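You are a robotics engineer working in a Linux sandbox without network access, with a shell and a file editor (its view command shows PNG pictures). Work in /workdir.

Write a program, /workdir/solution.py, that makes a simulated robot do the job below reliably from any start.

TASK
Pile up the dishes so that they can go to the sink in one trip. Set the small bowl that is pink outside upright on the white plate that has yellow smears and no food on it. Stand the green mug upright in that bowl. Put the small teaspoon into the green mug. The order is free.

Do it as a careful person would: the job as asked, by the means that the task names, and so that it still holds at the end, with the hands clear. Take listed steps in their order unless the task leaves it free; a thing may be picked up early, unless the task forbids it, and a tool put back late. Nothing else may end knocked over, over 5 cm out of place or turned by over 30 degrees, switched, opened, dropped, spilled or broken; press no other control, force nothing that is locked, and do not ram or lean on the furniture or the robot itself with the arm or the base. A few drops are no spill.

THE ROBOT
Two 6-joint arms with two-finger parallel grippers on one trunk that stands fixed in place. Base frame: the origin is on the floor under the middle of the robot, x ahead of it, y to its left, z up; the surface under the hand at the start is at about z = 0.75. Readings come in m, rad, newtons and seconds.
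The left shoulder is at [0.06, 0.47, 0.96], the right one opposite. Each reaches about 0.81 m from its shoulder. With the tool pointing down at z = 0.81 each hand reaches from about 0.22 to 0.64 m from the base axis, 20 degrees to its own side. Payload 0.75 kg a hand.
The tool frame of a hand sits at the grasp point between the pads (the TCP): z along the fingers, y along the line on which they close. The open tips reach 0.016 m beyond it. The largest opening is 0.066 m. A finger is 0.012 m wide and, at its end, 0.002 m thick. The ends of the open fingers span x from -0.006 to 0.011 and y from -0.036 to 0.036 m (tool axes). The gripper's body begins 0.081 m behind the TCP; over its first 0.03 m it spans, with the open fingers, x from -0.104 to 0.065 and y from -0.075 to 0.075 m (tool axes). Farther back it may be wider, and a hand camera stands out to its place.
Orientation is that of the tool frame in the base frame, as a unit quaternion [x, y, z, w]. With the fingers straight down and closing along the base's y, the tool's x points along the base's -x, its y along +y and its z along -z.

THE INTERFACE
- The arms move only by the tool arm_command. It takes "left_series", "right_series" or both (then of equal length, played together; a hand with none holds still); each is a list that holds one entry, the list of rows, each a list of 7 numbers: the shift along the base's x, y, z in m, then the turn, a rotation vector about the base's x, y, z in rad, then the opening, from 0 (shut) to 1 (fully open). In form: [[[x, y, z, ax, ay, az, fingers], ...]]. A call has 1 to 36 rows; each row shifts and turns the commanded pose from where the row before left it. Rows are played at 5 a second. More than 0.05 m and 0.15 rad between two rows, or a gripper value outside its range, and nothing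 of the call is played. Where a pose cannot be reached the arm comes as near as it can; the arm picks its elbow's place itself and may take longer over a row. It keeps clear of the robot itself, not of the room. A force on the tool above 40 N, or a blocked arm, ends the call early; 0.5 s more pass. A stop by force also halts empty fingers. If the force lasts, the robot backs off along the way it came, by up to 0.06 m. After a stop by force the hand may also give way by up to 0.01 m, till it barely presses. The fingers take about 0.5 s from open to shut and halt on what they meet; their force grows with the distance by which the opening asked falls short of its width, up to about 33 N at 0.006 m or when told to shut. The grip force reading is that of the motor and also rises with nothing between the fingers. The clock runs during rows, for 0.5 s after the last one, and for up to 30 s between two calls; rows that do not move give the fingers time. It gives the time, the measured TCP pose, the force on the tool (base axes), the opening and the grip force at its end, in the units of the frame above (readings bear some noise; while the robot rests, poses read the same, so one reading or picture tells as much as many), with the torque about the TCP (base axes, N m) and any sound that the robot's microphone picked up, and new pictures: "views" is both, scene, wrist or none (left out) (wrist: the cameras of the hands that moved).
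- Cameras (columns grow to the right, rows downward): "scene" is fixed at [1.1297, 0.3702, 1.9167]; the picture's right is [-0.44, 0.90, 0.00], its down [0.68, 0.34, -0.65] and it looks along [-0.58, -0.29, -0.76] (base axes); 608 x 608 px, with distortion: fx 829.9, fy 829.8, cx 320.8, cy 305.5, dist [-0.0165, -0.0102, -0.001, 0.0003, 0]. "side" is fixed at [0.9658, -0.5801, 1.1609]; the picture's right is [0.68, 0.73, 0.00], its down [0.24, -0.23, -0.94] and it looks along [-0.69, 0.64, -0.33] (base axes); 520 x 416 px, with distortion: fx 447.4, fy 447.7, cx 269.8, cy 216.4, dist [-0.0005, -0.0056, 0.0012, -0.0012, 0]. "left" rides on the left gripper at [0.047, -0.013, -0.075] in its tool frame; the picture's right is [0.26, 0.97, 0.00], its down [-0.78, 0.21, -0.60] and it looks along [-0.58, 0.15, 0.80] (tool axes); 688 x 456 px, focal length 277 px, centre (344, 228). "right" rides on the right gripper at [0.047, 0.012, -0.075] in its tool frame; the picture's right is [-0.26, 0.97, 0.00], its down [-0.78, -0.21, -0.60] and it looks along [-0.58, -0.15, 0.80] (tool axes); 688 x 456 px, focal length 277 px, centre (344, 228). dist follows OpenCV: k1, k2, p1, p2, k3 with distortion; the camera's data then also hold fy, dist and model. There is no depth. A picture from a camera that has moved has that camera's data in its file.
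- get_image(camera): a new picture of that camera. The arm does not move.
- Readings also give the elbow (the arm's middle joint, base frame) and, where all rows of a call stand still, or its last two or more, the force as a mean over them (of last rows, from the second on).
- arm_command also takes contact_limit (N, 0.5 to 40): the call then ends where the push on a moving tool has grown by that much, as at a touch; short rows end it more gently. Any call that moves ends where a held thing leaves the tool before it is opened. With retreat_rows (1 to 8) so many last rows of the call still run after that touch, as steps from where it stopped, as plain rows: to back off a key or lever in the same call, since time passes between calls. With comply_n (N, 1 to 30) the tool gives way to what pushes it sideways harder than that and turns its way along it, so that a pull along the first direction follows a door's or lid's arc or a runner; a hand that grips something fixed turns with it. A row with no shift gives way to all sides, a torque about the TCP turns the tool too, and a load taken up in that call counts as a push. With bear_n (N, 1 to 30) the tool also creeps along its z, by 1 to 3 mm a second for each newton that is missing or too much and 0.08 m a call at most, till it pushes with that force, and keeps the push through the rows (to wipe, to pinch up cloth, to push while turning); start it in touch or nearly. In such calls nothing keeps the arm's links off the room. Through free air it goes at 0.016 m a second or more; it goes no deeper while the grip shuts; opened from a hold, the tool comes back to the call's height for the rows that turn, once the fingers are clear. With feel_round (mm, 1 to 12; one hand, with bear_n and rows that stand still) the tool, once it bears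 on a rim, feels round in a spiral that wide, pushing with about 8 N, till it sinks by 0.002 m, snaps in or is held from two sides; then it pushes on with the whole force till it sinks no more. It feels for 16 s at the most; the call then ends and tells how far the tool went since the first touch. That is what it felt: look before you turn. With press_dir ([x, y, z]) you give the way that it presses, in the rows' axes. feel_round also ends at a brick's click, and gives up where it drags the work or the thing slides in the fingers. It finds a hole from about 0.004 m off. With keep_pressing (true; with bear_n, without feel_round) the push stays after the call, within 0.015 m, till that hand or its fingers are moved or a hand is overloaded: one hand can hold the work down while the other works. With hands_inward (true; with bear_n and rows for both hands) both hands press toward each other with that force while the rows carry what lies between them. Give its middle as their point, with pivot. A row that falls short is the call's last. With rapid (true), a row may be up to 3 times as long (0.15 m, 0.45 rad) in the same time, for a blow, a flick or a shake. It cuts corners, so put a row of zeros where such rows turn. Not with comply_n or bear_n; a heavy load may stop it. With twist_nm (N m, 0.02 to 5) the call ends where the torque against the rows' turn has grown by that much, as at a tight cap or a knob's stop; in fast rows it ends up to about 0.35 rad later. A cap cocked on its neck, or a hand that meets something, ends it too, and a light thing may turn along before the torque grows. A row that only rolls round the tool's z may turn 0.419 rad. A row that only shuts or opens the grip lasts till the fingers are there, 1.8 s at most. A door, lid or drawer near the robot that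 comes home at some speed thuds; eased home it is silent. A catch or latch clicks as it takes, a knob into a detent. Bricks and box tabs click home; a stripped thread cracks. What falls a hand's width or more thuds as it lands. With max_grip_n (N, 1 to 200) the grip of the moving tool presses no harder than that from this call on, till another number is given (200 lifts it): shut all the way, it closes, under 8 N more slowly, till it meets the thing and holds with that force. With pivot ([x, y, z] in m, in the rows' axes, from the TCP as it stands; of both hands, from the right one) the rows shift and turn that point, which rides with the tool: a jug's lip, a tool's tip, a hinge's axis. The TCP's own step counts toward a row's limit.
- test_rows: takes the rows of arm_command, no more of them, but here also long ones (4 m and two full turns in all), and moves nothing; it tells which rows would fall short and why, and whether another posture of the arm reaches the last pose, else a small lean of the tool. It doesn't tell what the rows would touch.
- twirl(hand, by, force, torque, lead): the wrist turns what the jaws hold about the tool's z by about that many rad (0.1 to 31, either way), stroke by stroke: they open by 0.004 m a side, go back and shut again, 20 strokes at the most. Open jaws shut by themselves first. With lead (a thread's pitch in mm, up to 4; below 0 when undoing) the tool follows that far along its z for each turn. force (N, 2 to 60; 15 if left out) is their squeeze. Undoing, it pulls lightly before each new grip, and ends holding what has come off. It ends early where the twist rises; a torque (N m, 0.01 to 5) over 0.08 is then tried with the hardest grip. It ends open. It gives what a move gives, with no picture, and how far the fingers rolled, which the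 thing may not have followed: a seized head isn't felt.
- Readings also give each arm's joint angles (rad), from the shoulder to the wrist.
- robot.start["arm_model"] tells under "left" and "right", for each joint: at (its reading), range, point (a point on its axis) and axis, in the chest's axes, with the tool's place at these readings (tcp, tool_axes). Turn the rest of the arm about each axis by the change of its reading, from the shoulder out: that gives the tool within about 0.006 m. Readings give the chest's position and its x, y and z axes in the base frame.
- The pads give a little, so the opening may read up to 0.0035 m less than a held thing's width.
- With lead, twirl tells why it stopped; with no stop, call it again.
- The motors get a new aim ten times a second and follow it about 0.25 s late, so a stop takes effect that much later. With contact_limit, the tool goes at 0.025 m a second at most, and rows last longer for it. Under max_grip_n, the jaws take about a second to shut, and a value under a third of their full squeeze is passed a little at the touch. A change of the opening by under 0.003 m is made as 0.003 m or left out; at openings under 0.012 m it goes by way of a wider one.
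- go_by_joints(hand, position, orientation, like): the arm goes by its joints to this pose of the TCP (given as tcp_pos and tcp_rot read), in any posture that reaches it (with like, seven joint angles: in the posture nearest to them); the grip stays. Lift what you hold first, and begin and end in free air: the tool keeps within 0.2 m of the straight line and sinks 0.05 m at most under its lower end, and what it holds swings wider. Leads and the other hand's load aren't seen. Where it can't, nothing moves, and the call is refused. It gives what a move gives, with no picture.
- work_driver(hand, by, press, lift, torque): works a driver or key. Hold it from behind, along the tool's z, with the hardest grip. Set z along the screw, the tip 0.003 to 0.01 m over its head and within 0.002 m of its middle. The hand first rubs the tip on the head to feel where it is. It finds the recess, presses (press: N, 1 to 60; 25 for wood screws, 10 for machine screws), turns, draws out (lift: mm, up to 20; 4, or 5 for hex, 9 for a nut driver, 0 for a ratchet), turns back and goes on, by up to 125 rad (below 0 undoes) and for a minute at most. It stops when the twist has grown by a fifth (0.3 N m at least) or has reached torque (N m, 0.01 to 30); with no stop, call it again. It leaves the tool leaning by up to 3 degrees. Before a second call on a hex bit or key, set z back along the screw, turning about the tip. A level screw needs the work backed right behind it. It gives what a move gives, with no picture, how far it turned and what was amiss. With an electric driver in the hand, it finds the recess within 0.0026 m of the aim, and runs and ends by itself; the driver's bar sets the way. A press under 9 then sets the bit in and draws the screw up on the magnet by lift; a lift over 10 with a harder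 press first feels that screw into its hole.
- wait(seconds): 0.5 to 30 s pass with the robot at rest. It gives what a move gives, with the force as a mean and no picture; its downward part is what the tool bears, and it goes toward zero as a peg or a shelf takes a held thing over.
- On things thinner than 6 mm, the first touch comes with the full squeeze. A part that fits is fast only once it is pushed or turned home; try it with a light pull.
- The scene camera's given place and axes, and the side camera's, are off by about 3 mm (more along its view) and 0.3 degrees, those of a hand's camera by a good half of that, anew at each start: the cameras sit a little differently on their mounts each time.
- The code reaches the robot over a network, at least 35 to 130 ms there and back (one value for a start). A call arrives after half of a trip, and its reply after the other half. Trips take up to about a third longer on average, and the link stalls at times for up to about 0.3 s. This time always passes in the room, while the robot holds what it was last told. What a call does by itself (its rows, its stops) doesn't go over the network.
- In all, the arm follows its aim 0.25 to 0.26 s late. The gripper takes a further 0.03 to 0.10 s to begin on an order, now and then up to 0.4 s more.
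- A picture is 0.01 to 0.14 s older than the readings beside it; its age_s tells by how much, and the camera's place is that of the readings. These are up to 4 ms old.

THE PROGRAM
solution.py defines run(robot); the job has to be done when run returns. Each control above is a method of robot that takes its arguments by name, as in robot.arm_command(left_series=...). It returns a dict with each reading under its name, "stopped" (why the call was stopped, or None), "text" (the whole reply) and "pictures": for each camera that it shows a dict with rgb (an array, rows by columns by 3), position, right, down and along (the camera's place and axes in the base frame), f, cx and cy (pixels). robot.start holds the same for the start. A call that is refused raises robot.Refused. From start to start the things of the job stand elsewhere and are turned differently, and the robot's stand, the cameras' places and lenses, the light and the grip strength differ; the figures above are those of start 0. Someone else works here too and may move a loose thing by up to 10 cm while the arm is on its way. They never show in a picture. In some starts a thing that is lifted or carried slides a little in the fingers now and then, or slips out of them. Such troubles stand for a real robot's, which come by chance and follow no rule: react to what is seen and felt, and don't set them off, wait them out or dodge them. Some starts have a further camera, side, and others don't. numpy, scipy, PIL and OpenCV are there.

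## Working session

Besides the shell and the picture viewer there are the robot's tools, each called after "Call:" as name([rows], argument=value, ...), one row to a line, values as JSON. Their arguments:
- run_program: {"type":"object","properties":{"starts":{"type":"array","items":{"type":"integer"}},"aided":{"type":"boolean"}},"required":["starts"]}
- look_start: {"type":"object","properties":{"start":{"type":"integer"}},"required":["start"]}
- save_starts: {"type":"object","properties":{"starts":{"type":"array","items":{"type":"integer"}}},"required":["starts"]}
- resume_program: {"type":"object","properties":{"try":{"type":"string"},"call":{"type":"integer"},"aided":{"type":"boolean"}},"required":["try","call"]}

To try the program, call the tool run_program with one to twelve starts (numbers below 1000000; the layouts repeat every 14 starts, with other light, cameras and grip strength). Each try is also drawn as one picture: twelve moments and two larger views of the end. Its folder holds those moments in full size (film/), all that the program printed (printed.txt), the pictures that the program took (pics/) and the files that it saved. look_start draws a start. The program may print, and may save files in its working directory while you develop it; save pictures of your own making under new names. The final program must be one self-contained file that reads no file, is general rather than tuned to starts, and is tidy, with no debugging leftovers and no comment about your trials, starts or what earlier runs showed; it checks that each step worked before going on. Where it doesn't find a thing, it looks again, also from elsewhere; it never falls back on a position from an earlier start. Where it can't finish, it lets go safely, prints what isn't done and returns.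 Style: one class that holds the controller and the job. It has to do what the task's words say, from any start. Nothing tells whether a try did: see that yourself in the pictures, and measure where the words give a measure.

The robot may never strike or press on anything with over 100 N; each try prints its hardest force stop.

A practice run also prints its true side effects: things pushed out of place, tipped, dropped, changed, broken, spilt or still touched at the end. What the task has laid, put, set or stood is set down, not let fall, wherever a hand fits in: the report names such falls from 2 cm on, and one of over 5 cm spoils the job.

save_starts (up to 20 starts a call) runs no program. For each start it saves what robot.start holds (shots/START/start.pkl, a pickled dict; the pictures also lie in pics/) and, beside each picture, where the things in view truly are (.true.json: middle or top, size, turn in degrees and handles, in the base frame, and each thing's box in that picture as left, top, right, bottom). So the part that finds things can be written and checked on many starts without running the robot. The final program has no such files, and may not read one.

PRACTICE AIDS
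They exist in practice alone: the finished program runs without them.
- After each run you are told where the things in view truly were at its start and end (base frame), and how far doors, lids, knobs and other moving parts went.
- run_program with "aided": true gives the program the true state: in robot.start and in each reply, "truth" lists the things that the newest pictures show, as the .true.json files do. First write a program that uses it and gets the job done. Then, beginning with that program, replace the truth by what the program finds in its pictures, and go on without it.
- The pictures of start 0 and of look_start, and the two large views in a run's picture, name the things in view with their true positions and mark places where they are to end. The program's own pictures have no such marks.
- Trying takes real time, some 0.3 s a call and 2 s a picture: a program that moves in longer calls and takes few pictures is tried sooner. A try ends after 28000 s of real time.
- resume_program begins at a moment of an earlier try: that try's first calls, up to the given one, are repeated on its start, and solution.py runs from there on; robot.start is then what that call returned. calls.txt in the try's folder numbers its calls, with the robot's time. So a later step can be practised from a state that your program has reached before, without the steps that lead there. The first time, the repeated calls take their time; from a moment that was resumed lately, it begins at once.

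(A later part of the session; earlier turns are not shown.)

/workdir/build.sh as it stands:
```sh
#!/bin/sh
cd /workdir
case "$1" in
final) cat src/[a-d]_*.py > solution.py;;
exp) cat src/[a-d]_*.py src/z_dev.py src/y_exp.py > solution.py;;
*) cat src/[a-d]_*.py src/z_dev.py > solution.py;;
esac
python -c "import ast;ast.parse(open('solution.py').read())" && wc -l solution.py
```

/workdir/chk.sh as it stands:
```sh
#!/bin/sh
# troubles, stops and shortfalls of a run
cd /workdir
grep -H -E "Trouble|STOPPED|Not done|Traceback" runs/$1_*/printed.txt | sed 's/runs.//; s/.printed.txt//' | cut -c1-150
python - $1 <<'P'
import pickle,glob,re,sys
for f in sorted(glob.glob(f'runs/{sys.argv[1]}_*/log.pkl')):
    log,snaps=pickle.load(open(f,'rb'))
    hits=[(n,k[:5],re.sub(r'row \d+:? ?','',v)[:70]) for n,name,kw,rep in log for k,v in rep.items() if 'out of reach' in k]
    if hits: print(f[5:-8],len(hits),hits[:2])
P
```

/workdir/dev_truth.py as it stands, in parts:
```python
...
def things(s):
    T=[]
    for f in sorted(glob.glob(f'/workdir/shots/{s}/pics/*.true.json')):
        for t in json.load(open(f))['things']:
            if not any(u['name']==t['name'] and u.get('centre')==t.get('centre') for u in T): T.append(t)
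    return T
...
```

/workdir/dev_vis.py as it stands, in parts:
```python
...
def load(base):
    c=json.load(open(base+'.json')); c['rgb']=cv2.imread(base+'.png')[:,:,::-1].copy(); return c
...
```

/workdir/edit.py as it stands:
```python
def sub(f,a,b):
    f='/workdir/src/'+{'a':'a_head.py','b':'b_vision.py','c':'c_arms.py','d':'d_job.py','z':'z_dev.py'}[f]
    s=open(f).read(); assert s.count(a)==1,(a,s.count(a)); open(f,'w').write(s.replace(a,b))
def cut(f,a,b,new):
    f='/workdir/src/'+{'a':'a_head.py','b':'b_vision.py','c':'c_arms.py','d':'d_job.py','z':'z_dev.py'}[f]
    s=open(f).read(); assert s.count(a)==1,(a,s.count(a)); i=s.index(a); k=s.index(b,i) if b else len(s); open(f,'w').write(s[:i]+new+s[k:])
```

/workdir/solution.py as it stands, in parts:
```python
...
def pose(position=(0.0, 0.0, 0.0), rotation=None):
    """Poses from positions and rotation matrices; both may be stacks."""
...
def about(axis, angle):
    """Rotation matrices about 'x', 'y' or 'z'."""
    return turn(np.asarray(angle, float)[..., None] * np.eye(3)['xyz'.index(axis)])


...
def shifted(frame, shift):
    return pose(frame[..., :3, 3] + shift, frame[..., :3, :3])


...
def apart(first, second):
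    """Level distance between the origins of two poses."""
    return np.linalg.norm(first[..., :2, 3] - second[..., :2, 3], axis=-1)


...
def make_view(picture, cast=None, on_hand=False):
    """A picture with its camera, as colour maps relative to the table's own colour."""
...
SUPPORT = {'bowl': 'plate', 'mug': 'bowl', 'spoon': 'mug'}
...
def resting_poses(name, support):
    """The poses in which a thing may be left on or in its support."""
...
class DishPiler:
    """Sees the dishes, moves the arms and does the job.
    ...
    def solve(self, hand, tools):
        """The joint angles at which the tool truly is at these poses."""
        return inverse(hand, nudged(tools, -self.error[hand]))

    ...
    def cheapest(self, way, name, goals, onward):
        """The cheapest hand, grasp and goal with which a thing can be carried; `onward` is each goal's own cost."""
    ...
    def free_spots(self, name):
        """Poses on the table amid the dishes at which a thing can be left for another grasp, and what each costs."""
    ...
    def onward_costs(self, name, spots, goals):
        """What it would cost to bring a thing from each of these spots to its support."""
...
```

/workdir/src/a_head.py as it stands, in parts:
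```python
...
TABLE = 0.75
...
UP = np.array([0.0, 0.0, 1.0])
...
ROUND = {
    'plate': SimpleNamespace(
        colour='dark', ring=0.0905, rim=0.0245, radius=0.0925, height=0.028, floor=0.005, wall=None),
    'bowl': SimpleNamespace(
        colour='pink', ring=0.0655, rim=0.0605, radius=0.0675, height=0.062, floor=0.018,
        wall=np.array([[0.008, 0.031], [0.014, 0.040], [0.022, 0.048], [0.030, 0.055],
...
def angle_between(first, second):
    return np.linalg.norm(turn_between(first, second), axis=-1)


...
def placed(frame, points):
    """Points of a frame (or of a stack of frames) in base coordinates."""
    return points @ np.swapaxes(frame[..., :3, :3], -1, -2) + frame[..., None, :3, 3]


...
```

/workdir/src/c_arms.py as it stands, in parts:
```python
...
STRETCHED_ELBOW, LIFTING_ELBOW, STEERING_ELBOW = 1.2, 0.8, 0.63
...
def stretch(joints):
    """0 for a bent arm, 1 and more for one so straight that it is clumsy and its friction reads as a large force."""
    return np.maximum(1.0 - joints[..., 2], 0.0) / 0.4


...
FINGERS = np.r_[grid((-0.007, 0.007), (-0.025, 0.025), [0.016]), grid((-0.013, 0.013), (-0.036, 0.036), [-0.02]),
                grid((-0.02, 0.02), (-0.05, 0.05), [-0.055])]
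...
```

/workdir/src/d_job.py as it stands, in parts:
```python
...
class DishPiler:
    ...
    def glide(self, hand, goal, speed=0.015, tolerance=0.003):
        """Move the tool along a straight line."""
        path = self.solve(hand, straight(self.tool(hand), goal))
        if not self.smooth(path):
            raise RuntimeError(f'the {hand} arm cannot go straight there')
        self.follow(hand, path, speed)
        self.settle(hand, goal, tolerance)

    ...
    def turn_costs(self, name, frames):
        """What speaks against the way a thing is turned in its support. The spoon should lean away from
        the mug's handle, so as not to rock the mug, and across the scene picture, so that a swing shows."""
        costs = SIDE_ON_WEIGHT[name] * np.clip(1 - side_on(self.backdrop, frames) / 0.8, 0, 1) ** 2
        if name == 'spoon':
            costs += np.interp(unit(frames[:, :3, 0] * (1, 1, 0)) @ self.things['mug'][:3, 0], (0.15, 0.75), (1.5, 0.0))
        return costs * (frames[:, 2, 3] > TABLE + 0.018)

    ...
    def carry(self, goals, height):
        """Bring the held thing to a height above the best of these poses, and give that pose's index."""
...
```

```bash
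cd /workdir && cat dev_end.py && python dev_end.py 067
```

```text
import sys,glob,cv2,numpy as np,json,re
tiles=[]
for R in sorted(glob.glob(f'runs/{sys.argv[1]}_*')):
    f=sorted(glob.glob(R+'/pics/*_scene.png'))[-1]
    w=sorted(glob.glob(R+'/pics/*_left.png')+glob.glob(R+'/pics/*_right.png'))[-1]
    im=cv2.imread(f); b,g,r=im.astype(int).transpose(2,0,1)
    m=cv2.morphologyEx(((g-np.maximum(r,b))>18).astype(np.uint8),cv2.MORPH_OPEN,np.ones((3,3)))
    n,l,st,c=cv2.connectedComponentsWithStats(m); k=1+st[1:,4].argmax(); x,y=c[k].astype(int)
    im=cv2.copyMakeBorder(im,90,90,90,90,0)[y+10:y+170,x+10:x+170]
    t=np.hstack([cv2.resize(im,(240,240),interpolation=cv2.INTER_CUBIC),cv2.resize(cv2.imread(w)[:,116:572],(240,240),interpolation=cv2.INTER_AREA)])
    cv2.putText(t,R.split('start')[1],(4,18),0,.6,(0,255,255),2); tiles.append(t)
while len(tiles)%3: tiles.append(0*tiles[0])
cv2.imwrite('viz/a.png',np.vstack([np.hstack(tiles[i:i+3]) for i in range(0,len(tiles),3)]))
```

View /workdir/viz/a.png

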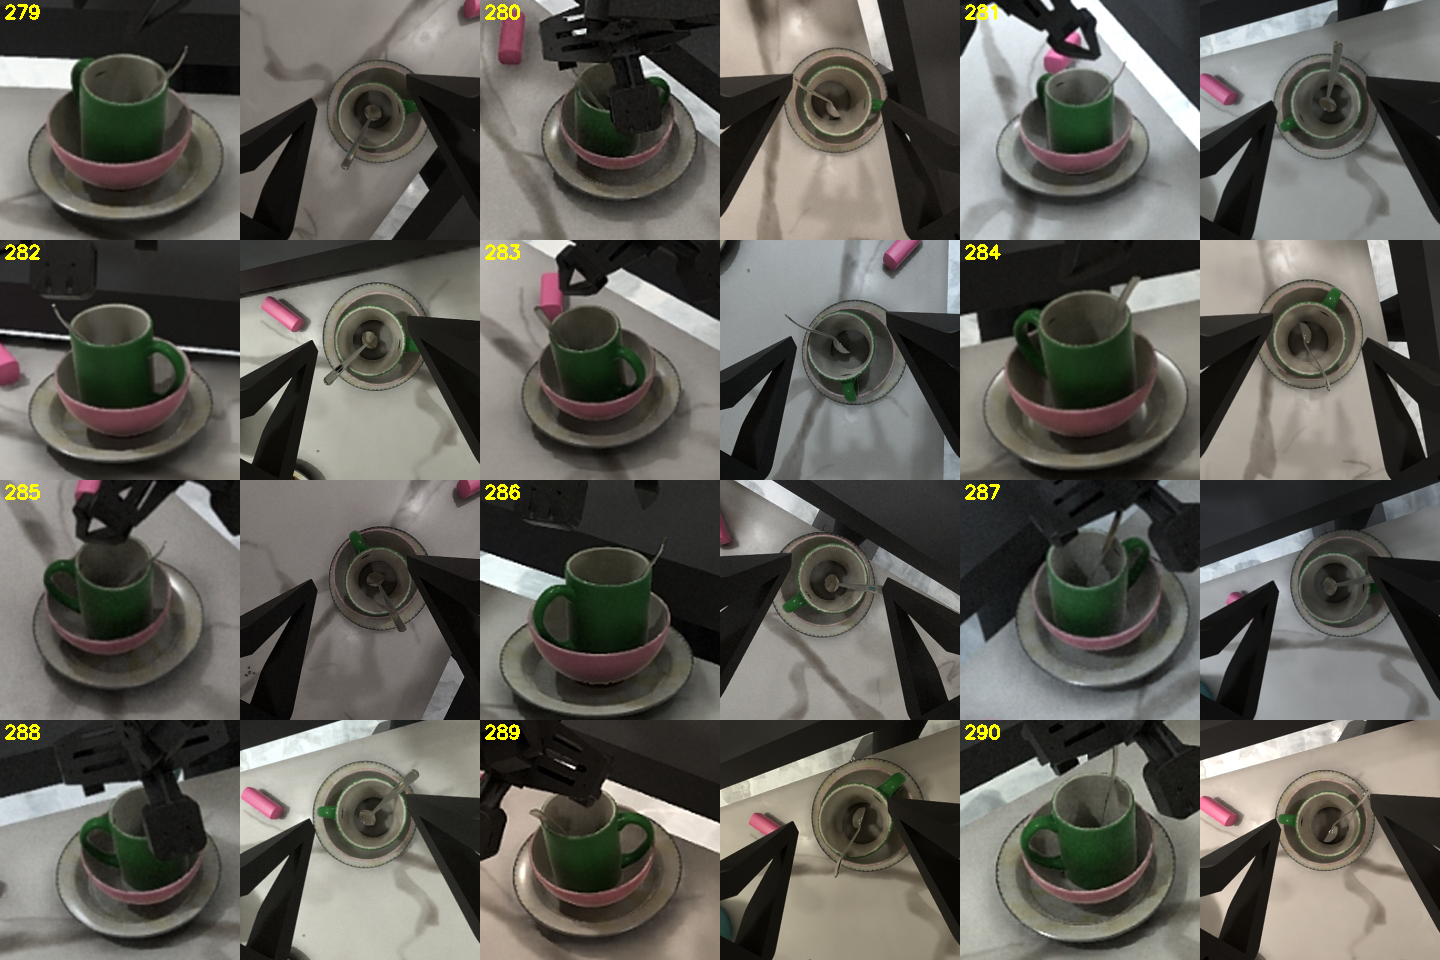

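```bash
cd /workdir && cat > /tmp/p.py <<'E'
import glob, pickle, numpy as np, sys, json, importlib.util
from types import SimpleNamespace
from PIL import Image
spec=importlib.util.spec_from_file_location('S','/workdir/solution.py'); S=importlib.util.module_from_spec(spec); spec.loader.exec_module(S)
seen=set()
for f in sorted(glob.glob('runs/06[56]_*/log.pkl')):
    n=int(f.split('start')[1].split('/')[0])
    if n%14 in seen: continue
    seen.add(n%14)
    log,snaps=pickle.load(open(f,'rb'))
    sv=[s for s in snaps if s[0]=='survey']
    for name,s in (('bowl',sv[0]),('mug',next(s for s in sv if S.apart(s[4]['things']['bowl'],s[4]['things']['plate'])<0.03))):
        job=S.DishPiler.__new__(S.DishPiler); vars(job).update(s[4])
        pic=dict(next(e for e in log if e[0]>s[2] and 'scene' in e[3]['pictures'])[3]['pictures']['scene'])
        pic['rgb']=np.array(Image.open(sorted(glob.glob(f.replace('log.pkl','pics/*_scene.png')))[1]).convert('RGB'))
        job.backdrop=S.make_view(pic,None)
        goals=S.resting_poses(name,job.things[S.SUPPORT[name]])
        d=job.cheapest('direct',name,goals,np.zeros(len(goals)))
        spots,costs=job.free_spots(name)
        r=job.cheapest('relay',name,spots,3.0+costs+job.onward_costs(name,spots,goals))
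        if d.cost<np.inf:
            t=d.goal@d.hold
            el=[job.solve(d.hand,S.shifted(t@S.pose(rotation=S.about('y',a)),h*S.UP))[2] for h in (0,0.085) for a in (-0.2,0,0.2)]
        else: el=[]
        print(n%14,name,'direct %.2f'%d.cost,getattr(d,'hand',''),np.round(el,2),'relay %.2f'%r.cost)
E
python /tmp/p.py
```

```text
6 bowl direct 0.02 left [1.43 1.18 0.86 1.35 1.09 0.73] relay 3.13
6 mug direct 2.10 left [1.49 1.49 1.48 1.41 1.39 1.36] relay 5.49
7 bowl direct 0.12 left [1.39 1.22 1.01 1.31 1.14 0.91] relay 3.55
7 mug direct 1.73 left [1.32 1.16 0.94 1.22 1.02 0.73] relay 4.93
8 bowl direct 0.33 right [2.42 2.29 2.14 2.34 2.2  2.07] relay 3.31
8 mug direct 5.38 right [2.33 2.3  2.26 2.27 2.22 2.15] relay 7.87
9 bowl direct 1.34 left [1.18 0.96 0.56 1.15 0.89 0.31] relay 3.28
9 mug direct 2.75 right [2.34 2.3  2.25 2.27 2.2  2.13] relay 6.21
10 bowl direct 0.01 right [2.22 2.08 1.92 2.15 2.   1.85] relay 3.34
10 mug direct 1.11 right [2.29 2.28 2.27 2.16 2.15 2.14] relay 4.70
11 bowl direct 0.04 left [1.37 1.19 0.96 1.29 1.1  0.85] relay 3.18
11 mug direct 3.24 left [1.58 1.45 1.27 1.53 1.36 1.15] relay 6.35
12 bowl direct 0.32 left [1.47 1.35 1.2  1.39 1.27 1.12] relay 3.15
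12 mug direct 1.57 right [2.09 1.98 1.86 1.99 1.86 1.73] relay 4.92
13 bowl direct 0.10 left [1.35 1.14 0.87 1.27 1.05 0.76] relay 3.23
13 mug direct 1.65 left [1.34 1.24 1.11 1.25 1.12 0.96] relay 5.53
0 bowl direct 0.62 left [1.7  1.54 1.33 1.64 1.46 1.25] relay 3.21
0 mug direct 1.64 left [1.63 1.49 1.3  1.56 1.38 1.17] relay 4.80
1 bowl direct 0.18 right [2.26 2.14 2.   2.18 2.06 1.93] relay 3.23
1 mug direct 2.95 right [2.31 2.22 2.11 2.24 2.13 2.  ] relay 7.37
2 bowl direct 0.08 right [2.43 2.29 2.14 2.34 2.2  2.06] relay 3.79
2 mug direct 1.85 right [2.54 2.44 2.32 2.43 2.31 2.19] relay 5.43
3 bowl direct 0.26 left [1.08 1.09 1.05 0.98 0.99 0.96] relay 4.34
3 mug direct 4.18 left [1.19 0.95 0.51 1.11 0.81 0.31] relay 5.75
4 bowl direct 0.65 left [1.54 1.66 1.75 1.46 1.59 1.69] relay 3.09
4 mug direct 1.65 left [1.49 1.41 1.31 1.4  1.29 1.17] relay 4.90
5 bowl direct 1.77 left [0.92 1.05 1.14 0.8  0.95 1.05] relay 5.96
5 mug direct 1.85 right [2.13 2.04 1.93 2.05 1.94 1.81] relay 5.13
```

```bash
cd /workdir && cat > /tmp/q.py <<'E'
import glob, pickle, numpy as np, sys, json, importlib.util
spec=importlib.util.spec_from_file_location('S','/workdir/solution.py'); S=importlib.util.module_from_spec(spec); spec.loader.exec_module(S)
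rows=[]
for f in sorted(glob.glob('runs/06[0-8]_*/log.pkl')):
    try: log,snaps=pickle.load(open(f,'rb'))
    except Exception: continue
    cur=None
    for s in snaps:
        if s[0]=='survey': cur=None
        if s[0]!='look': continue
        h=s[4]['held']
        if not h or h.name=='spoon': cur=None; continue
        up=h.pose[:3,2]; pitch=np.degrees(np.arctan2(up[0],-up[2]))
        if cur is None:
            p0=s[3]['held'].pose[:3,2]
            cur=[f.split('/')[1],h.name,np.degrees(np.arctan2(p0[0],-p0[2])),0]; rows.append(cur)
        cur[3]=pitch-cur[2]
print(len(rows))
for name in('bowl','mug'):
    r=np.array([[x[2],x[3]] for x in rows if x[1]==name]); print(name,len(r),'big',(np.abs(r[:,1])>5).sum())
    print([(round(a),round(b)) for a,b in r if abs(b)>5])
E
python /tmp/q.py
```

```text
107
bowl 45 big 3
[(0, 5), (0, -8), (-1, -6)]
mug 62 big 17
[(-30, 7), (46, -7), (-39, 7), (40, -13), (-59, 13), (-19, 8), (-44, 10), (-19, 8), (-4, 6), (-39, 11), (-40, 6), (0, 5), (-30, 6), (-44, 9), (-34, 8), (29, -12), (-39, 9)]
```

```bash
cd /workdir && cat > /tmp/e.py <<'E'
from edit import sub
sub('c', '''MOST_STRAIN = 1.25
''', '''# Strains that are borne for a thing already in the hand, and on the way.
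HELD_STRAIN, MOST_STRAIN = 1.15, 1.25
''')
sub('c', '''def way_out(name, frames):''', '''def steepened(tools, holds):
    """The tool poses that keep a dish upright after it has slid, when it swings toward the line of the fingers."""
    return tools @ pose(rotation=about('y', -0.25 * np.arctan2(holds[:, 2, 0], -holds[:, 2, 2])))


def way_out(name, frames):''')
sub('d', '''        usable = (strains < most) & (np.ptp(joints, axis=0).max(-1) < 1.0)
''', '''        usable = (strains < most) & (np.ptp(joints, axis=0).max(-1) < 1.0)
        effort = 1.5 * strains ** 2 + 5 * stretch(joints).max(0) ** 2 + self.turn_costs(name, frames)[:, None]
''')
sub('d', '''            usable &= placed(tools, FINGERS[:4])[..., 2].min(-1) > TABLE + 0.018
''', '''            usable &= placed(tools, FINGERS[:4])[..., 2].min(-1) > TABLE + 0.018
            effort += 1.5 * stretch(self.solve(hand, steepened(stages[2], holds))) ** 2 * ~on_table
''')
sub('d', '''        effort = 1.5 * strains ** 2 + 5 * stretch(joints).max(0) ** 2 + self.turn_costs(name, frames)[:, None]
        costs[usable]''', '''        costs[usable]''')
sub('d', "hold[None], 1.15)", "hold[None], HELD_STRAIN)")
sub('d', '''            if apart(self.things[name], goal) > 0.02 or angle_between(self.things[name], goal) > 0.25:
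                best = self.carry(goals(), hover)
            elif apart(self.things[name], goal) > 0.006 or self.things[name][2, 3] > goal[2, 3] + hover + 0.02:
                self.glide(hand, shifted(goal, hover * UP) @ np.linalg.inv(self.held.pose))
''', '''            above = shifted(goal, hover * UP) @ np.linalg.inv(self.held.pose)
            too_far = support and name in ROUND and self.solve(hand, above)[2] * HELD_STRAIN < STEERING_ELBOW
            if too_far or apart(self.things[name], goal) > 0.02 or angle_between(self.things[name], goal) > 0.25:
                best = self.carry(goals(), hover)
            elif apart(self.things[name], goal) > 0.006 or self.things[name][2, 3] > goal[2, 3] + hover + 0.02:
                self.glide(hand, above)
''')
E
PYTHONPATH=/workdir python /tmp/e.py && ./build.sh && time python /tmp/p.py
```

```text
2013 solution.py
6 bowl direct 0.02 left [1.43 1.18 0.86 1.35 1.09 0.73] relay 3.13
6 mug direct 2.10 left [1.49 1.49 1.48 1.41 1.39 1.36] relay 5.49
7 bowl direct 0.12 left [1.39 1.22 1.01 1.31 1.14 0.91] relay 3.55
7 mug direct 2.07 left [1.32 1.16 0.94 1.22 1.02 0.73] relay 5.03
8 bowl direct 0.33 right [2.42 2.29 2.14 2.34 2.2  2.07] relay 3.31
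8 mug direct 5.38 right [2.33 2.3  2.26 2.27 2.22 2.15] relay 7.87
9 bowl direct 1.64 left [1.14 1.   0.79 1.08 0.91 0.64] relay 3.28
9 mug direct 2.75 right [2.34 2.3  2.25 2.27 2.2  2.13] relay 6.21
10 bowl direct 0.01 right [2.22 2.08 1.92 2.15 2.   1.85] relay 3.34
10 mug direct 1.11 right [2.29 2.28 2.27 2.16 2.15 2.14] relay 4.70
11 bowl direct 0.04 left [1.37 1.19 0.96 1.29 1.1  0.85] relay 3.18
11 mug direct 3.24 left [1.58 1.45 1.27 1.53 1.36 1.15] relay 6.44
12 bowl direct 0.32 left [1.47 1.35 1.2  1.39 1.27 1.12] relay 3.15
12 mug direct 1.57 right [2.09 1.98 1.86 1.99 1.86 1.73] relay 4.92
13 bowl direct 0.10 left [1.35 1.14 0.87 1.27 1.05 0.76] relay 3.23
13 mug direct 1.65 left [1.34 1.24 1.11 1.25 1.12 0.96] relay 5.14
0 bowl direct 0.62 left [1.7  1.54 1.33 1.64 1.46 1.25] relay 3.21
0 mug direct 1.64 left [1.63 1.49 1.3  1.56 1.38 1.17] relay 4.81
1 bowl direct 0.18 right [2.26 2.14 2.   2.18 2.06 1.93] relay 3.23
1 mug direct 2.95 right [2.31 2.22 2.11 2.24 2.13 2.  ] relay 7.37
2 bowl direct 0.08 right [2.43 2.29 2.14 2.34 2.2  2.06] relay 3.79
2 mug direct 1.85 right [2.54 2.44 2.32 2.43 2.31 2.19] relay 5.43
3 bowl direct 0.26 left [1.08 1.09 1.05 0.98 0.99 0.96] relay 4.34
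3 mug direct 7.19 left [1.25 1.07 0.79 1.19 0.97 0.56] relay 6.96
4 bowl direct 0.65 left [1.54 1.66 1.75 1.46 1.59 1.69] relay 3.09
4 mug direct 1.65 left [1.49 1.41 1.31 1.4  1.29 1.17] relay 4.90
5 bowl direct 1.78 left [0.92 1.05 1.14 0.8  0.95 1.05] relay 5.97
5 mug direct 1.85 right [2.13 2.04 1.93 2.05 1.94 1.81] relay 6.12
real	0m20.130s
user	0m18.545s
sys	0m1.710s
```

Call:
run_program(starts=[283,297,311,325,303,317,301,299], aided=true)

```text
start 283: the program ran to its end; ended at 298 s after 192 calls; force stops 4, the hardest at 40 N; side effects: none; picture: runs/075_start283/film.png
truly, at the start (base frame, m): small bowl middle [0.277, 0.179, 0.781], turned -153.0 degrees; curry plate middle [0.366, -0.136, 0.764], turned 12.0 degrees; mug middle [0.504, 0.168, 0.797], turned 166.0 degrees; teaspoon middle [0.636, -0.207, 0.757], turned -174.0 degrees; toothpick holder middle [0.279, -0.311, 0.764], turned -46.0 degrees; holder cap middle [0.255, -0.334, 0.764], turned -49.0 degrees; tumbler middle [0.53, 0.345, 0.796], turned -90.0 degrees
truly, at the end (base frame, m): small bowl middle [0.371, -0.145, 0.786], turned -122.0 degrees; curry plate middle [0.366, -0.136, 0.764], turned 12.0 degrees; mug middle [0.375, -0.138, 0.821], turned 73.0 degrees; teaspoon middle [0.377, -0.167, 0.846], turned 108.0 degrees; jug lid middle [0.482, -0.552, 0.97], turned 28.0 degrees; water jug middle [0.46, -0.564, 0.859], turned 28.0 degrees; holder cap middle [0.255, -0.334, 0.764], turned -49.0 degrees; toothpick holder middle [0.279, -0.311, 0.764], turned -46.0 degrees; yoghurt plate middle [0.296, -0.655, 0.764], turned -15.0 degrees; jug lid middle [0.551, -0.72, 0.997], turned 2.0 degrees; tumbler middle [0.53, 0.345, 0.796], turned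 -90.0 degrees
                                                                                                                                                                                                                                                                                                                                                                                                                                                                                                                                                                                                                                                                                                                                                                                                                                                                                                                                                                                                                                                                                                                                                                                                                                                                                                                                                                                                                                                                                                                                                                                                                                                                                                                                                                                                                                                                                                                                                                                                                                                                                                                                                                                                                                                                                                                                                                                                                                                                                 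                                         
TILTS {'b': 0, 'p': 0, 'm': 6, 's': 97}
END calls 192 clock 298.2 cpu 23

start 297: the program ran to its end; ended at 320 s after 206 calls; force stops 0; side effects: none; picture: runs/075_start297/film.png
truly, at the start (base frame, m): small bowl middle [0.277, 0.179, 0.781], turned -153.0 degrees; curry plate middle [0.366, -0.136, 0.764], turned 12.0 degrees; mug middle [0.504, 0.168, 0.797], turned 166.0 degrees; teaspoon middle [0.636, -0.207, 0.757], turned -174.0 degrees; toothpick holder middle [0.279, -0.311, 0.764], turned -46.0 degrees; holder cap middle [0.254, -0.334, 0.764], turned -49.0 degrees; tumbler middle [0.53, 0.345, 0.796], turned -90.0 degrees
truly, at the end (base frame, m): small bowl middle [0.367, -0.138, 0.786], turned -108.0 degrees; curry plate middle [0.366, -0.136, 0.764], turned 12.0 degrees; mug middle [0.362, -0.131, 0.821], turned 137.0 degrees; teaspoon middle [0.374, -0.16, 0.842], turned 92.0 degrees; jug lid middle [0.482, -0.552, 0.97], turned 28.0 degrees; water jug middle [0.46, -0.564, 0.859], turned 28.0 degrees; holder cap middle [0.254, -0.334, 0.764], turned -49.0 degrees; toothpick holder middle [0.279, -0.311, 0.764], turned -46.0 degrees; yoghurt plate middle [0.296, -0.655, 0.764], turned -15.0 degrees; jug lid middle [0.551, -0.72, 0.997], turned 2.0 degrees; tumbler middle [0.53, 0.345, 0.796], turned -90.0 degrees
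                                                                                                                                                                                                                                                                                                                                                                                                                                                                                                                                                                                                                                                                                                                                                                                                                                                                                                                                                                                                                                                                                                                                                                                                                                                                                                                                                                                                                                                                                                                                                                                                                                                                                                                                                                                                                                                                                                                                                                                                                                                                                                                                                                                                                                                                                                                                                                                                                                                                                                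                          
TILTS {'b': 0, 'p': 0, 'm': 1, 's': 62}
END calls 206 clock 320.4 cpu 29

start 311: the program ran to its end; ended at 340 s after 236 calls; force stops 0; side effects: none; picture: runs/075_start311/film.png
truly, at the start (base frame, m): small bowl middle [0.277, 0.179, 0.781], turned -153.0 degrees; curry plate middle [0.366, -0.136, 0.764], turned 12.0 degrees; mug middle [0.504, 0.168, 0.797], turned 166.0 degrees; teaspoon middle [0.636, -0.207, 0.757], turned -174.0 degrees; tumbler middle [0.53, 0.345, 0.796], turned -90.0 degrees; toothpick holder middle [0.279, -0.311, 0.764], turned -46.0 degrees; mug middle [0.665, 0.325, 0.797], turned 110.0 degrees; holder cap middle [0.254, -0.334, 0.764], turned -49.0 degrees
truly, at the end (base frame, m): small bowl middle [0.367, -0.135, 0.786], turned -120.0 degrees; curry plate middle [0.365, -0.133, 0.764], turned 13.0 degrees; mug middle [0.36, -0.141, 0.821], turned -139.0 degrees; teaspoon middle [0.373, -0.112, 0.839], turned -105.0 degrees; jug lid middle [0.482, -0.552, 0.97], turned 28.0 degrees; water jug middle [0.46, -0.564, 0.859], turned 28.0 degrees; holder cap middle [0.254, -0.334, 0.764], turned -49.0 degrees; toothpick holder middle [0.279, -0.311, 0.764], turned -46.0 degrees; yoghurt plate middle [0.296, -0.655, 0.764], turned -15.0 degrees; jug lid middle [0.551, -0.72, 0.997], turned 2.0 degrees; tumbler middle [0.53, 0.345, 0.796], turned -90.0 degrees
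                                                                                                                                                                                                                                                                                                                                                                                                                                                                                                                                                                                                                                                                                                                                                                                                                                                                                                                                                                                                                                                                                                                                                                                                                                                                                                                                                                                                                                                                                                                                                                                                                                                                                                                                                                                                                                                                                                                                                                                                                                                                                                                                                                                                                                                                                                                                                                                                                                                                                                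                         
TILTS {'b': 0, 'p': 0, 'm': 2, 's': 125}
END calls 236 clock 340.0 cpu 33

start 325: the program ran to its end; ended at 255 s after 187 calls; force stops 0; side effects: none; picture: runs/075_start325/film.png
truly, at the start (base frame, m): small bowl middle [0.277, 0.179, 0.781], turned -153.0 degrees; curry plate middle [0.366, -0.136, 0.764], turned 12.0 degrees; mug middle [0.504, 0.168, 0.797], turned 166.0 degrees; teaspoon middle [0.636, -0.207, 0.757], turned -174.0 degrees; tumbler middle [0.53, 0.345, 0.796], turned -90.0 degrees; toothpick holder middle [0.279, -0.311, 0.764], turned -46.0 degrees; holder cap middle [0.255, -0.334, 0.764], turned -49.0 degrees; mug middle [0.665, 0.325, 0.797], turned 110.0 degrees
truly, at the end (base frame, m): small bowl middle [0.369, -0.137, 0.786], turned -124.0 degrees; curry plate middle [0.366, -0.136, 0.764], turned 12.0 degrees; mug middle [0.362, -0.142, 0.822], turned -155.0 degrees; teaspoon middle [0.374, -0.118, 0.844], turned -59.0 degrees; jug lid middle [0.482, -0.552, 0.97], turned 28.0 degrees; water jug middle [0.46, -0.564, 0.859], turned 28.0 degrees; holder cap middle [0.255, -0.334, 0.764], turned -49.0 degrees; toothpick holder middle [0.279, -0.311, 0.764], turned -46.0 degrees; yoghurt plate middle [0.296, -0.655, 0.764], turned -15.0 degrees; jug lid middle [0.551, -0.72, 0.997], turned 2.0 degrees; tumbler middle [0.53, 0.345, 0.796], turned -90.0 degrees
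                                                                                                                                                                                                                                                                                                                                                                                                                                                                                                                                                                                                                                                                                                                                                                                                                                                                                                                                                                                                                                                                                                                                                                                                                                                                                                                                                                                                                                                                                                                                                                                                                                                                                                                                                                                                                                                                                                                                                                                                                                                                                                                                                                                                                                                                                                                                                                                                                                                                                                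                          
TILTS {'b': 0, 'p': 0, 'm': 2, 's': 64}
END calls 187 clock 255.2 cpu 26

start 303: the program ran to its end; ended at 208 s after 124 calls; force stops 0; side effects: none; picture: runs/075_start303/film.png
truly, at the start (base frame, m): small bowl middle [0.328, 0.2, 0.781], turned -44.0 degrees; curry plate middle [0.303, -0.177, 0.764], turned -85.0 degrees; mug middle [0.566, 0.007, 0.797], turned 92.0 degrees; teaspoon middle [0.56, -0.215, 0.757], turned 66.0 degrees; toothpick holder middle [0.279, -0.361, 0.764], turned -46.0 degrees; holder cap middle [0.255, -0.384, 0.764], turned -49.0 degrees
truly, at the end (base frame, m): small bowl middle [0.303, -0.178, 0.786], turned 58.0 degrees; curry plate middle [0.303, -0.177, 0.764], turned -85.0 degrees; mug middle [0.295, -0.175, 0.821], turned 165.0 degrees; teaspoon middle [0.325, -0.178, 0.841], turned -161.0 degrees; jug lid middle [0.482, -0.602, 0.97], turned 28.0 degrees; holder cap middle [0.255, -0.384, 0.764], turned -49.0 degrees; toothpick holder middle [0.279, -0.361, 0.764], turned -46.0 degrees; water jug middle [0.46, -0.614, 0.859], turned 28.0 degrees; yoghurt plate middle [0.296, -0.705, 0.764], turned -15.0 degrees; jug lid middle [0.551, -0.77, 0.997], turned 2.0 degrees
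                                                                                                                                                                                                                                                                                                                                                                                                                                                                                                                                                                                                                                                                                                                                                                                                                                                                                                                                                                                                                                                                                                                                                                                                                                                                                                                                                                                                                                                                                                                                                                                                                                                                                                                                                                                                                                                                                                                                                                                                                                                                                                                                                                                                                                                                                                                                                                                                                                                                                                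                          
TILTS {'b': 0, 'p': 0, 'm': 1, 's': 98}
END calls 124 clock 207.7 cpu 18

start 317: the program ran to its end; ended at 199 s after 126 calls; force stops 0; side effects: none; picture: runs/075_start317/film.png
truly, at the start (base frame, m): small bowl middle [0.328, 0.2, 0.781], turned -44.0 degrees; curry plate middle [0.303, -0.177, 0.764], turned -85.0 degrees; mug middle [0.566, 0.007, 0.797], turned 92.0 degrees; teaspoon middle [0.56, -0.215, 0.757], turned 66.0 degrees; toothpick holder middle [0.279, -0.361, 0.764], turned -46.0 degrees; holder cap middle [0.255, -0.384, 0.764], turned -49.0 degrees; tumbler middle [0.53, 0.295, 0.796], turned -90.0 degrees
truly, at the end (base frame, m): small bowl middle [0.303, -0.169, 0.786], turned -23.0 degrees; curry plate middle [0.303, -0.177, 0.764], turned -85.0 degrees; mug middle [0.294, -0.167, 0.821], turned 177.0 degrees; teaspoon middle [0.326, -0.17, 0.841], turned -159.0 degrees; jug lid middle [0.482, -0.602, 0.97], turned 28.0 degrees; holder cap middle [0.255, -0.384, 0.764], turned -49.0 degrees; toothpick holder middle [0.279, -0.361, 0.764], turned -46.0 degrees; water jug middle [0.46, -0.614, 0.859], turned 28.0 degrees; yoghurt plate middle [0.296, -0.705, 0.764], turned -15.0 degrees; jug lid middle [0.551, -0.77, 0.997], turned 2.0 degrees
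                                                                                                                                                                                                                                                                                                                                                                                                                                                                                                                                                                                                                                                                                                                                                                                                                                                                                                                                                                                                                                                                                                                                                                                                                                                                                                                                                                                                                                                                                                                                                                                                                                                                                                                                                                                                                                                                                                                                                                                                                                                                                                                                                                                                                                                                                                                                                                                                                                                                                                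                          
TILTS {'b': 0, 'p': 0, 'm': 4, 's': 99}
END calls 126 clock 198.6 cpu 18

start 301: the program ran to its end; ended at 161 s after 108 calls; force stops 0; side effects: none; picture: runs/075_start301/film.png
truly, at the start (base frame, m): small bowl middle [0.257, 0.155, 0.781], turned 169.0 degrees; curry plate middle [0.286, -0.118, 0.764], turned -103.0 degrees; mug middle [0.519, 0.141, 0.797], turned 76.0 degrees; teaspoon middle [0.576, -0.16, 0.757], turned -47.0 degrees; toothpick holder middle [0.279, -0.311, 0.764], turned -46.0 degrees; holder cap middle [0.254, -0.334, 0.764], turned -49.0 degrees; tumbler middle [0.53, 0.345, 0.796], turned -90.0 degrees; bread crumb middle [0.61, 0.2, 0.752], turned -90.0 degrees; bread crumb middle [0.617, 0.211, 0.752], turned 10.0 degrees; mug middle [0.665, 0.325, 0.797], turned 110.0 degrees
truly, at the end (base frame, m): small bowl middle [0.287, -0.122, 0.786], turned 170.0 degrees; curry plate middle [0.286, -0.118, 0.764], turned -103.0 degrees; mug middle [0.295, -0.125, 0.821], turned -14.0 degrees; teaspoon middle [0.267, -0.111, 0.841], turned -57.0 degrees; jug lid middle [0.482, -0.552, 0.97], turned 28.0 degrees; water jug middle [0.46, -0.564, 0.859], turned 28.0 degrees; holder cap middle [0.254, -0.334, 0.764], turned -49.0 degrees; toothpick holder middle [0.279, -0.311, 0.764], turned -46.0 degrees; yoghurt plate middle [0.296, -0.655, 0.764], turned -15.0 degrees; jug lid middle [0.551, -0.72, 0.997], turned 2.0 degrees; tumbler middle [0.53, 0.345, 0.796], turned -90.0 degrees
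                                                                                                                                                                                                                                                                                                                                                                                                                                                                                                                                                                                                                                                                                                                                                                                                                                                                                                                                                                                                                                                                                                                                                                                                                                                                                                                                                                                                                                                                                                                                                                                                                                                                                                                                                                                                                                                                                                                                                                                                                                                                                                                                                                                                                                                                                                                                                                                                                                                                                                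                         
TILTS {'b': 0, 'p': 0, 'm': 2, 's': 101}
END calls 108 clock 160.7 cpu 17

start 299: the program ran to its end; ended at 314 s after 171 calls; force stops 0; side effects: none; picture: runs/075_start299/film.png
truly, at the start (base frame, m): small bowl middle [0.389, 0.251, 0.781], turned 11.0 degrees; curry plate middle [0.382, -0.108, 0.764], turned -100.0 degrees; mug middle [0.454, 0.084, 0.797], turned -3.0 degrees; teaspoon middle [0.619, -0.108, 0.757], turned 7.0 degrees; toothpick holder middle [0.279, -0.311, 0.764], turned -46.0 degrees; tumbler middle [0.53, 0.345, 0.796], turned -90.0 degrees; holder cap middle [0.254, -0.334, 0.764], turned -49.0 degrees
truly, at the end (base frame, m): small bowl middle [0.382, -0.112, 0.786], turned 1.0 degrees; curry plate middle [0.382, -0.108, 0.764], turned -100.0 degrees; mug middle [0.391, -0.114, 0.821], turned -16.0 degrees; teaspoon middle [0.619, -0.108, 0.757], turned 7.0 degrees; jug lid middle [0.482, -0.552, 0.97], turned 28.0 degrees; water jug middle [0.46, -0.564, 0.859], turned 28.0 degrees; holder cap middle [0.254, -0.334, 0.764], turned -49.0 degrees; toothpick holder middle [0.279, -0.311, 0.764], turned -46.0 degrees; yoghurt plate middle [0.296, -0.655, 0.764], turned -15.0 degrees; jug lid middle [0.551, -0.72, 0.997], turned 2.0 degrees; tumbler middle [0.53, 0.345, 0.796], turned -90.0 degrees
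                                                                                                                                                                                                                                                                                                                                                                                                                                                                                                                                                                                                                                                                                                                                                                                                                                                                                                                                                                                                                                                                                                                                                                                                                                                                                                                                                                                                                                                                                                                                                                                                                                                                                                                                                                                                                                                                                                                                                                                                                                                                                                                                                                                                                                                                                                                                                                                                                                                                                                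                           
TILTS {'b': 0, 'p': 0, 'm': 2, 's': 0}
END calls 171 clock 314.3 cpu 34
```

```bash
cd /workdir; ./chk.sh 075; grep -H "PLAN \(mug\|bowl\)" runs/075_*/printed.txt | cut -c6-120
```

```text
075_start283:65 STOPPED stopped in row 8 (left hand): the force on the tool passed its limit a
075_start283:66 STOPPED stopped in row 4 (left hand): the force on the tool passed its limit a
075_start283:67 STOPPED stopped in row 6 (left hand): the force on the tool passed its limit a
075_start283:68 STOPPED stopped in row 5 (left hand): the force on the tool passed its limit a
075_start283:103 STOPPED stopped in row 9 (right hand): the held thing left the tool; the comma
075_start283:Trouble: the right arm was stopped: stopped in row 9 (right hand): the held thing left the tool; the commanded pose is now the measured o
075_start297:Trouble: the fingers did not shut on the spoon as they should
075_start299:51 STOPPED stopped in row 13 (right hand): the held thing left the tool; the comm
075_start299:Trouble: the right arm was stopped: stopped in row 13 (right hand): the held thing left the tool; the commanded pose is now the measured 
075_start299:Trouble: the spoon was not found
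075_start299:Trouble: the spoon was not found
075_start299:Not done: the spoon was not seen in its place in the mug.
075_start311:187 STOPPED stopped in row 11 (left hand): the held thing left the tool; the comma
075_start311:Trouble: the left arm was stopped: stopped in row 11 (left hand): the held thing left the tool; the commanded pose is now the measured on
075_start283/printed.txt:PLAN bowl left 0.37 direct elbow 2.19 tilt 20 20 
075_start283/printed.txt:PLAN mug left 7.07 direct elbow 1.43 tilt 45 45 
075_start297/printed.txt:PLAN bowl left 0.27 direct elbow 2.17 tilt 22 22 
075_start297/printed.txt:PLAN mug left 4.90 relay elbow 1.15 tilt 0 0 
075_start297/printed.txt:PLAN mug right 1.23 direct elbow 1.06 tilt 0 0 
075_start299/printed.txt:PLAN bowl left 2.20 direct elbow 2.40 tilt 28 28 
075_start299/printed.txt:PLAN mug right 1.86 direct elbow 1.11 tilt 35 35 
075_start299/printed.txt:PLAN mug right 1.11 direct elbow 1.13 tilt 0 0 
075_start301/printed.txt:PLAN bowl left 0.09 direct elbow 2.15 tilt 20 20 
075_start301/printed.txt:PLAN mug left 1.81 direct elbow 1.18 tilt 30 30 
075_start303/printed.txt:PLAN bowl left 1.53 direct elbow 1.36 tilt 28 28 
075_start303/printed.txt:PLAN mug right 2.88 direct elbow 1.03 tilt 40 40 
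075_start311/printed.txt:PLAN bowl left 0.50 direct elbow 2.13 tilt 22 22 
075_start311/printed.txt:PLAN mug left 4.90 relay elbow 1.15 tilt 0 0 
075_start311/printed.txt:PLAN mug right 1.23 direct elbow 1.07 tilt 0 0 
075_start311/printed.txt:PLAN mug right 1.16 direct elbow 1.13 tilt 0 0 
075_start311/printed.txt:PLAN mug right 1.25 direct elbow 1.07 tilt 0 0 
075_start317/printed.txt:PLAN bowl left 1.62 direct elbow 1.28 tilt 28 28 
075_start317/printed.txt:PLAN bowl right 0.12 direct elbow 1.11 tilt 20 20 
075_start317/printed.txt:PLAN mug right 2.95 direct elbow 1.01 tilt 40 40 
075_start325/printed.txt:PLAN bowl left 0.29 direct elbow 2.16 tilt 22 22 
075_start325/printed.txt:PLAN mug left 4.90 relay elbow 1.11 tilt 0 0 
075_start325/printed.txt:PLAN mug right 1.21 direct elbow 1.07 tilt 0 0 
```

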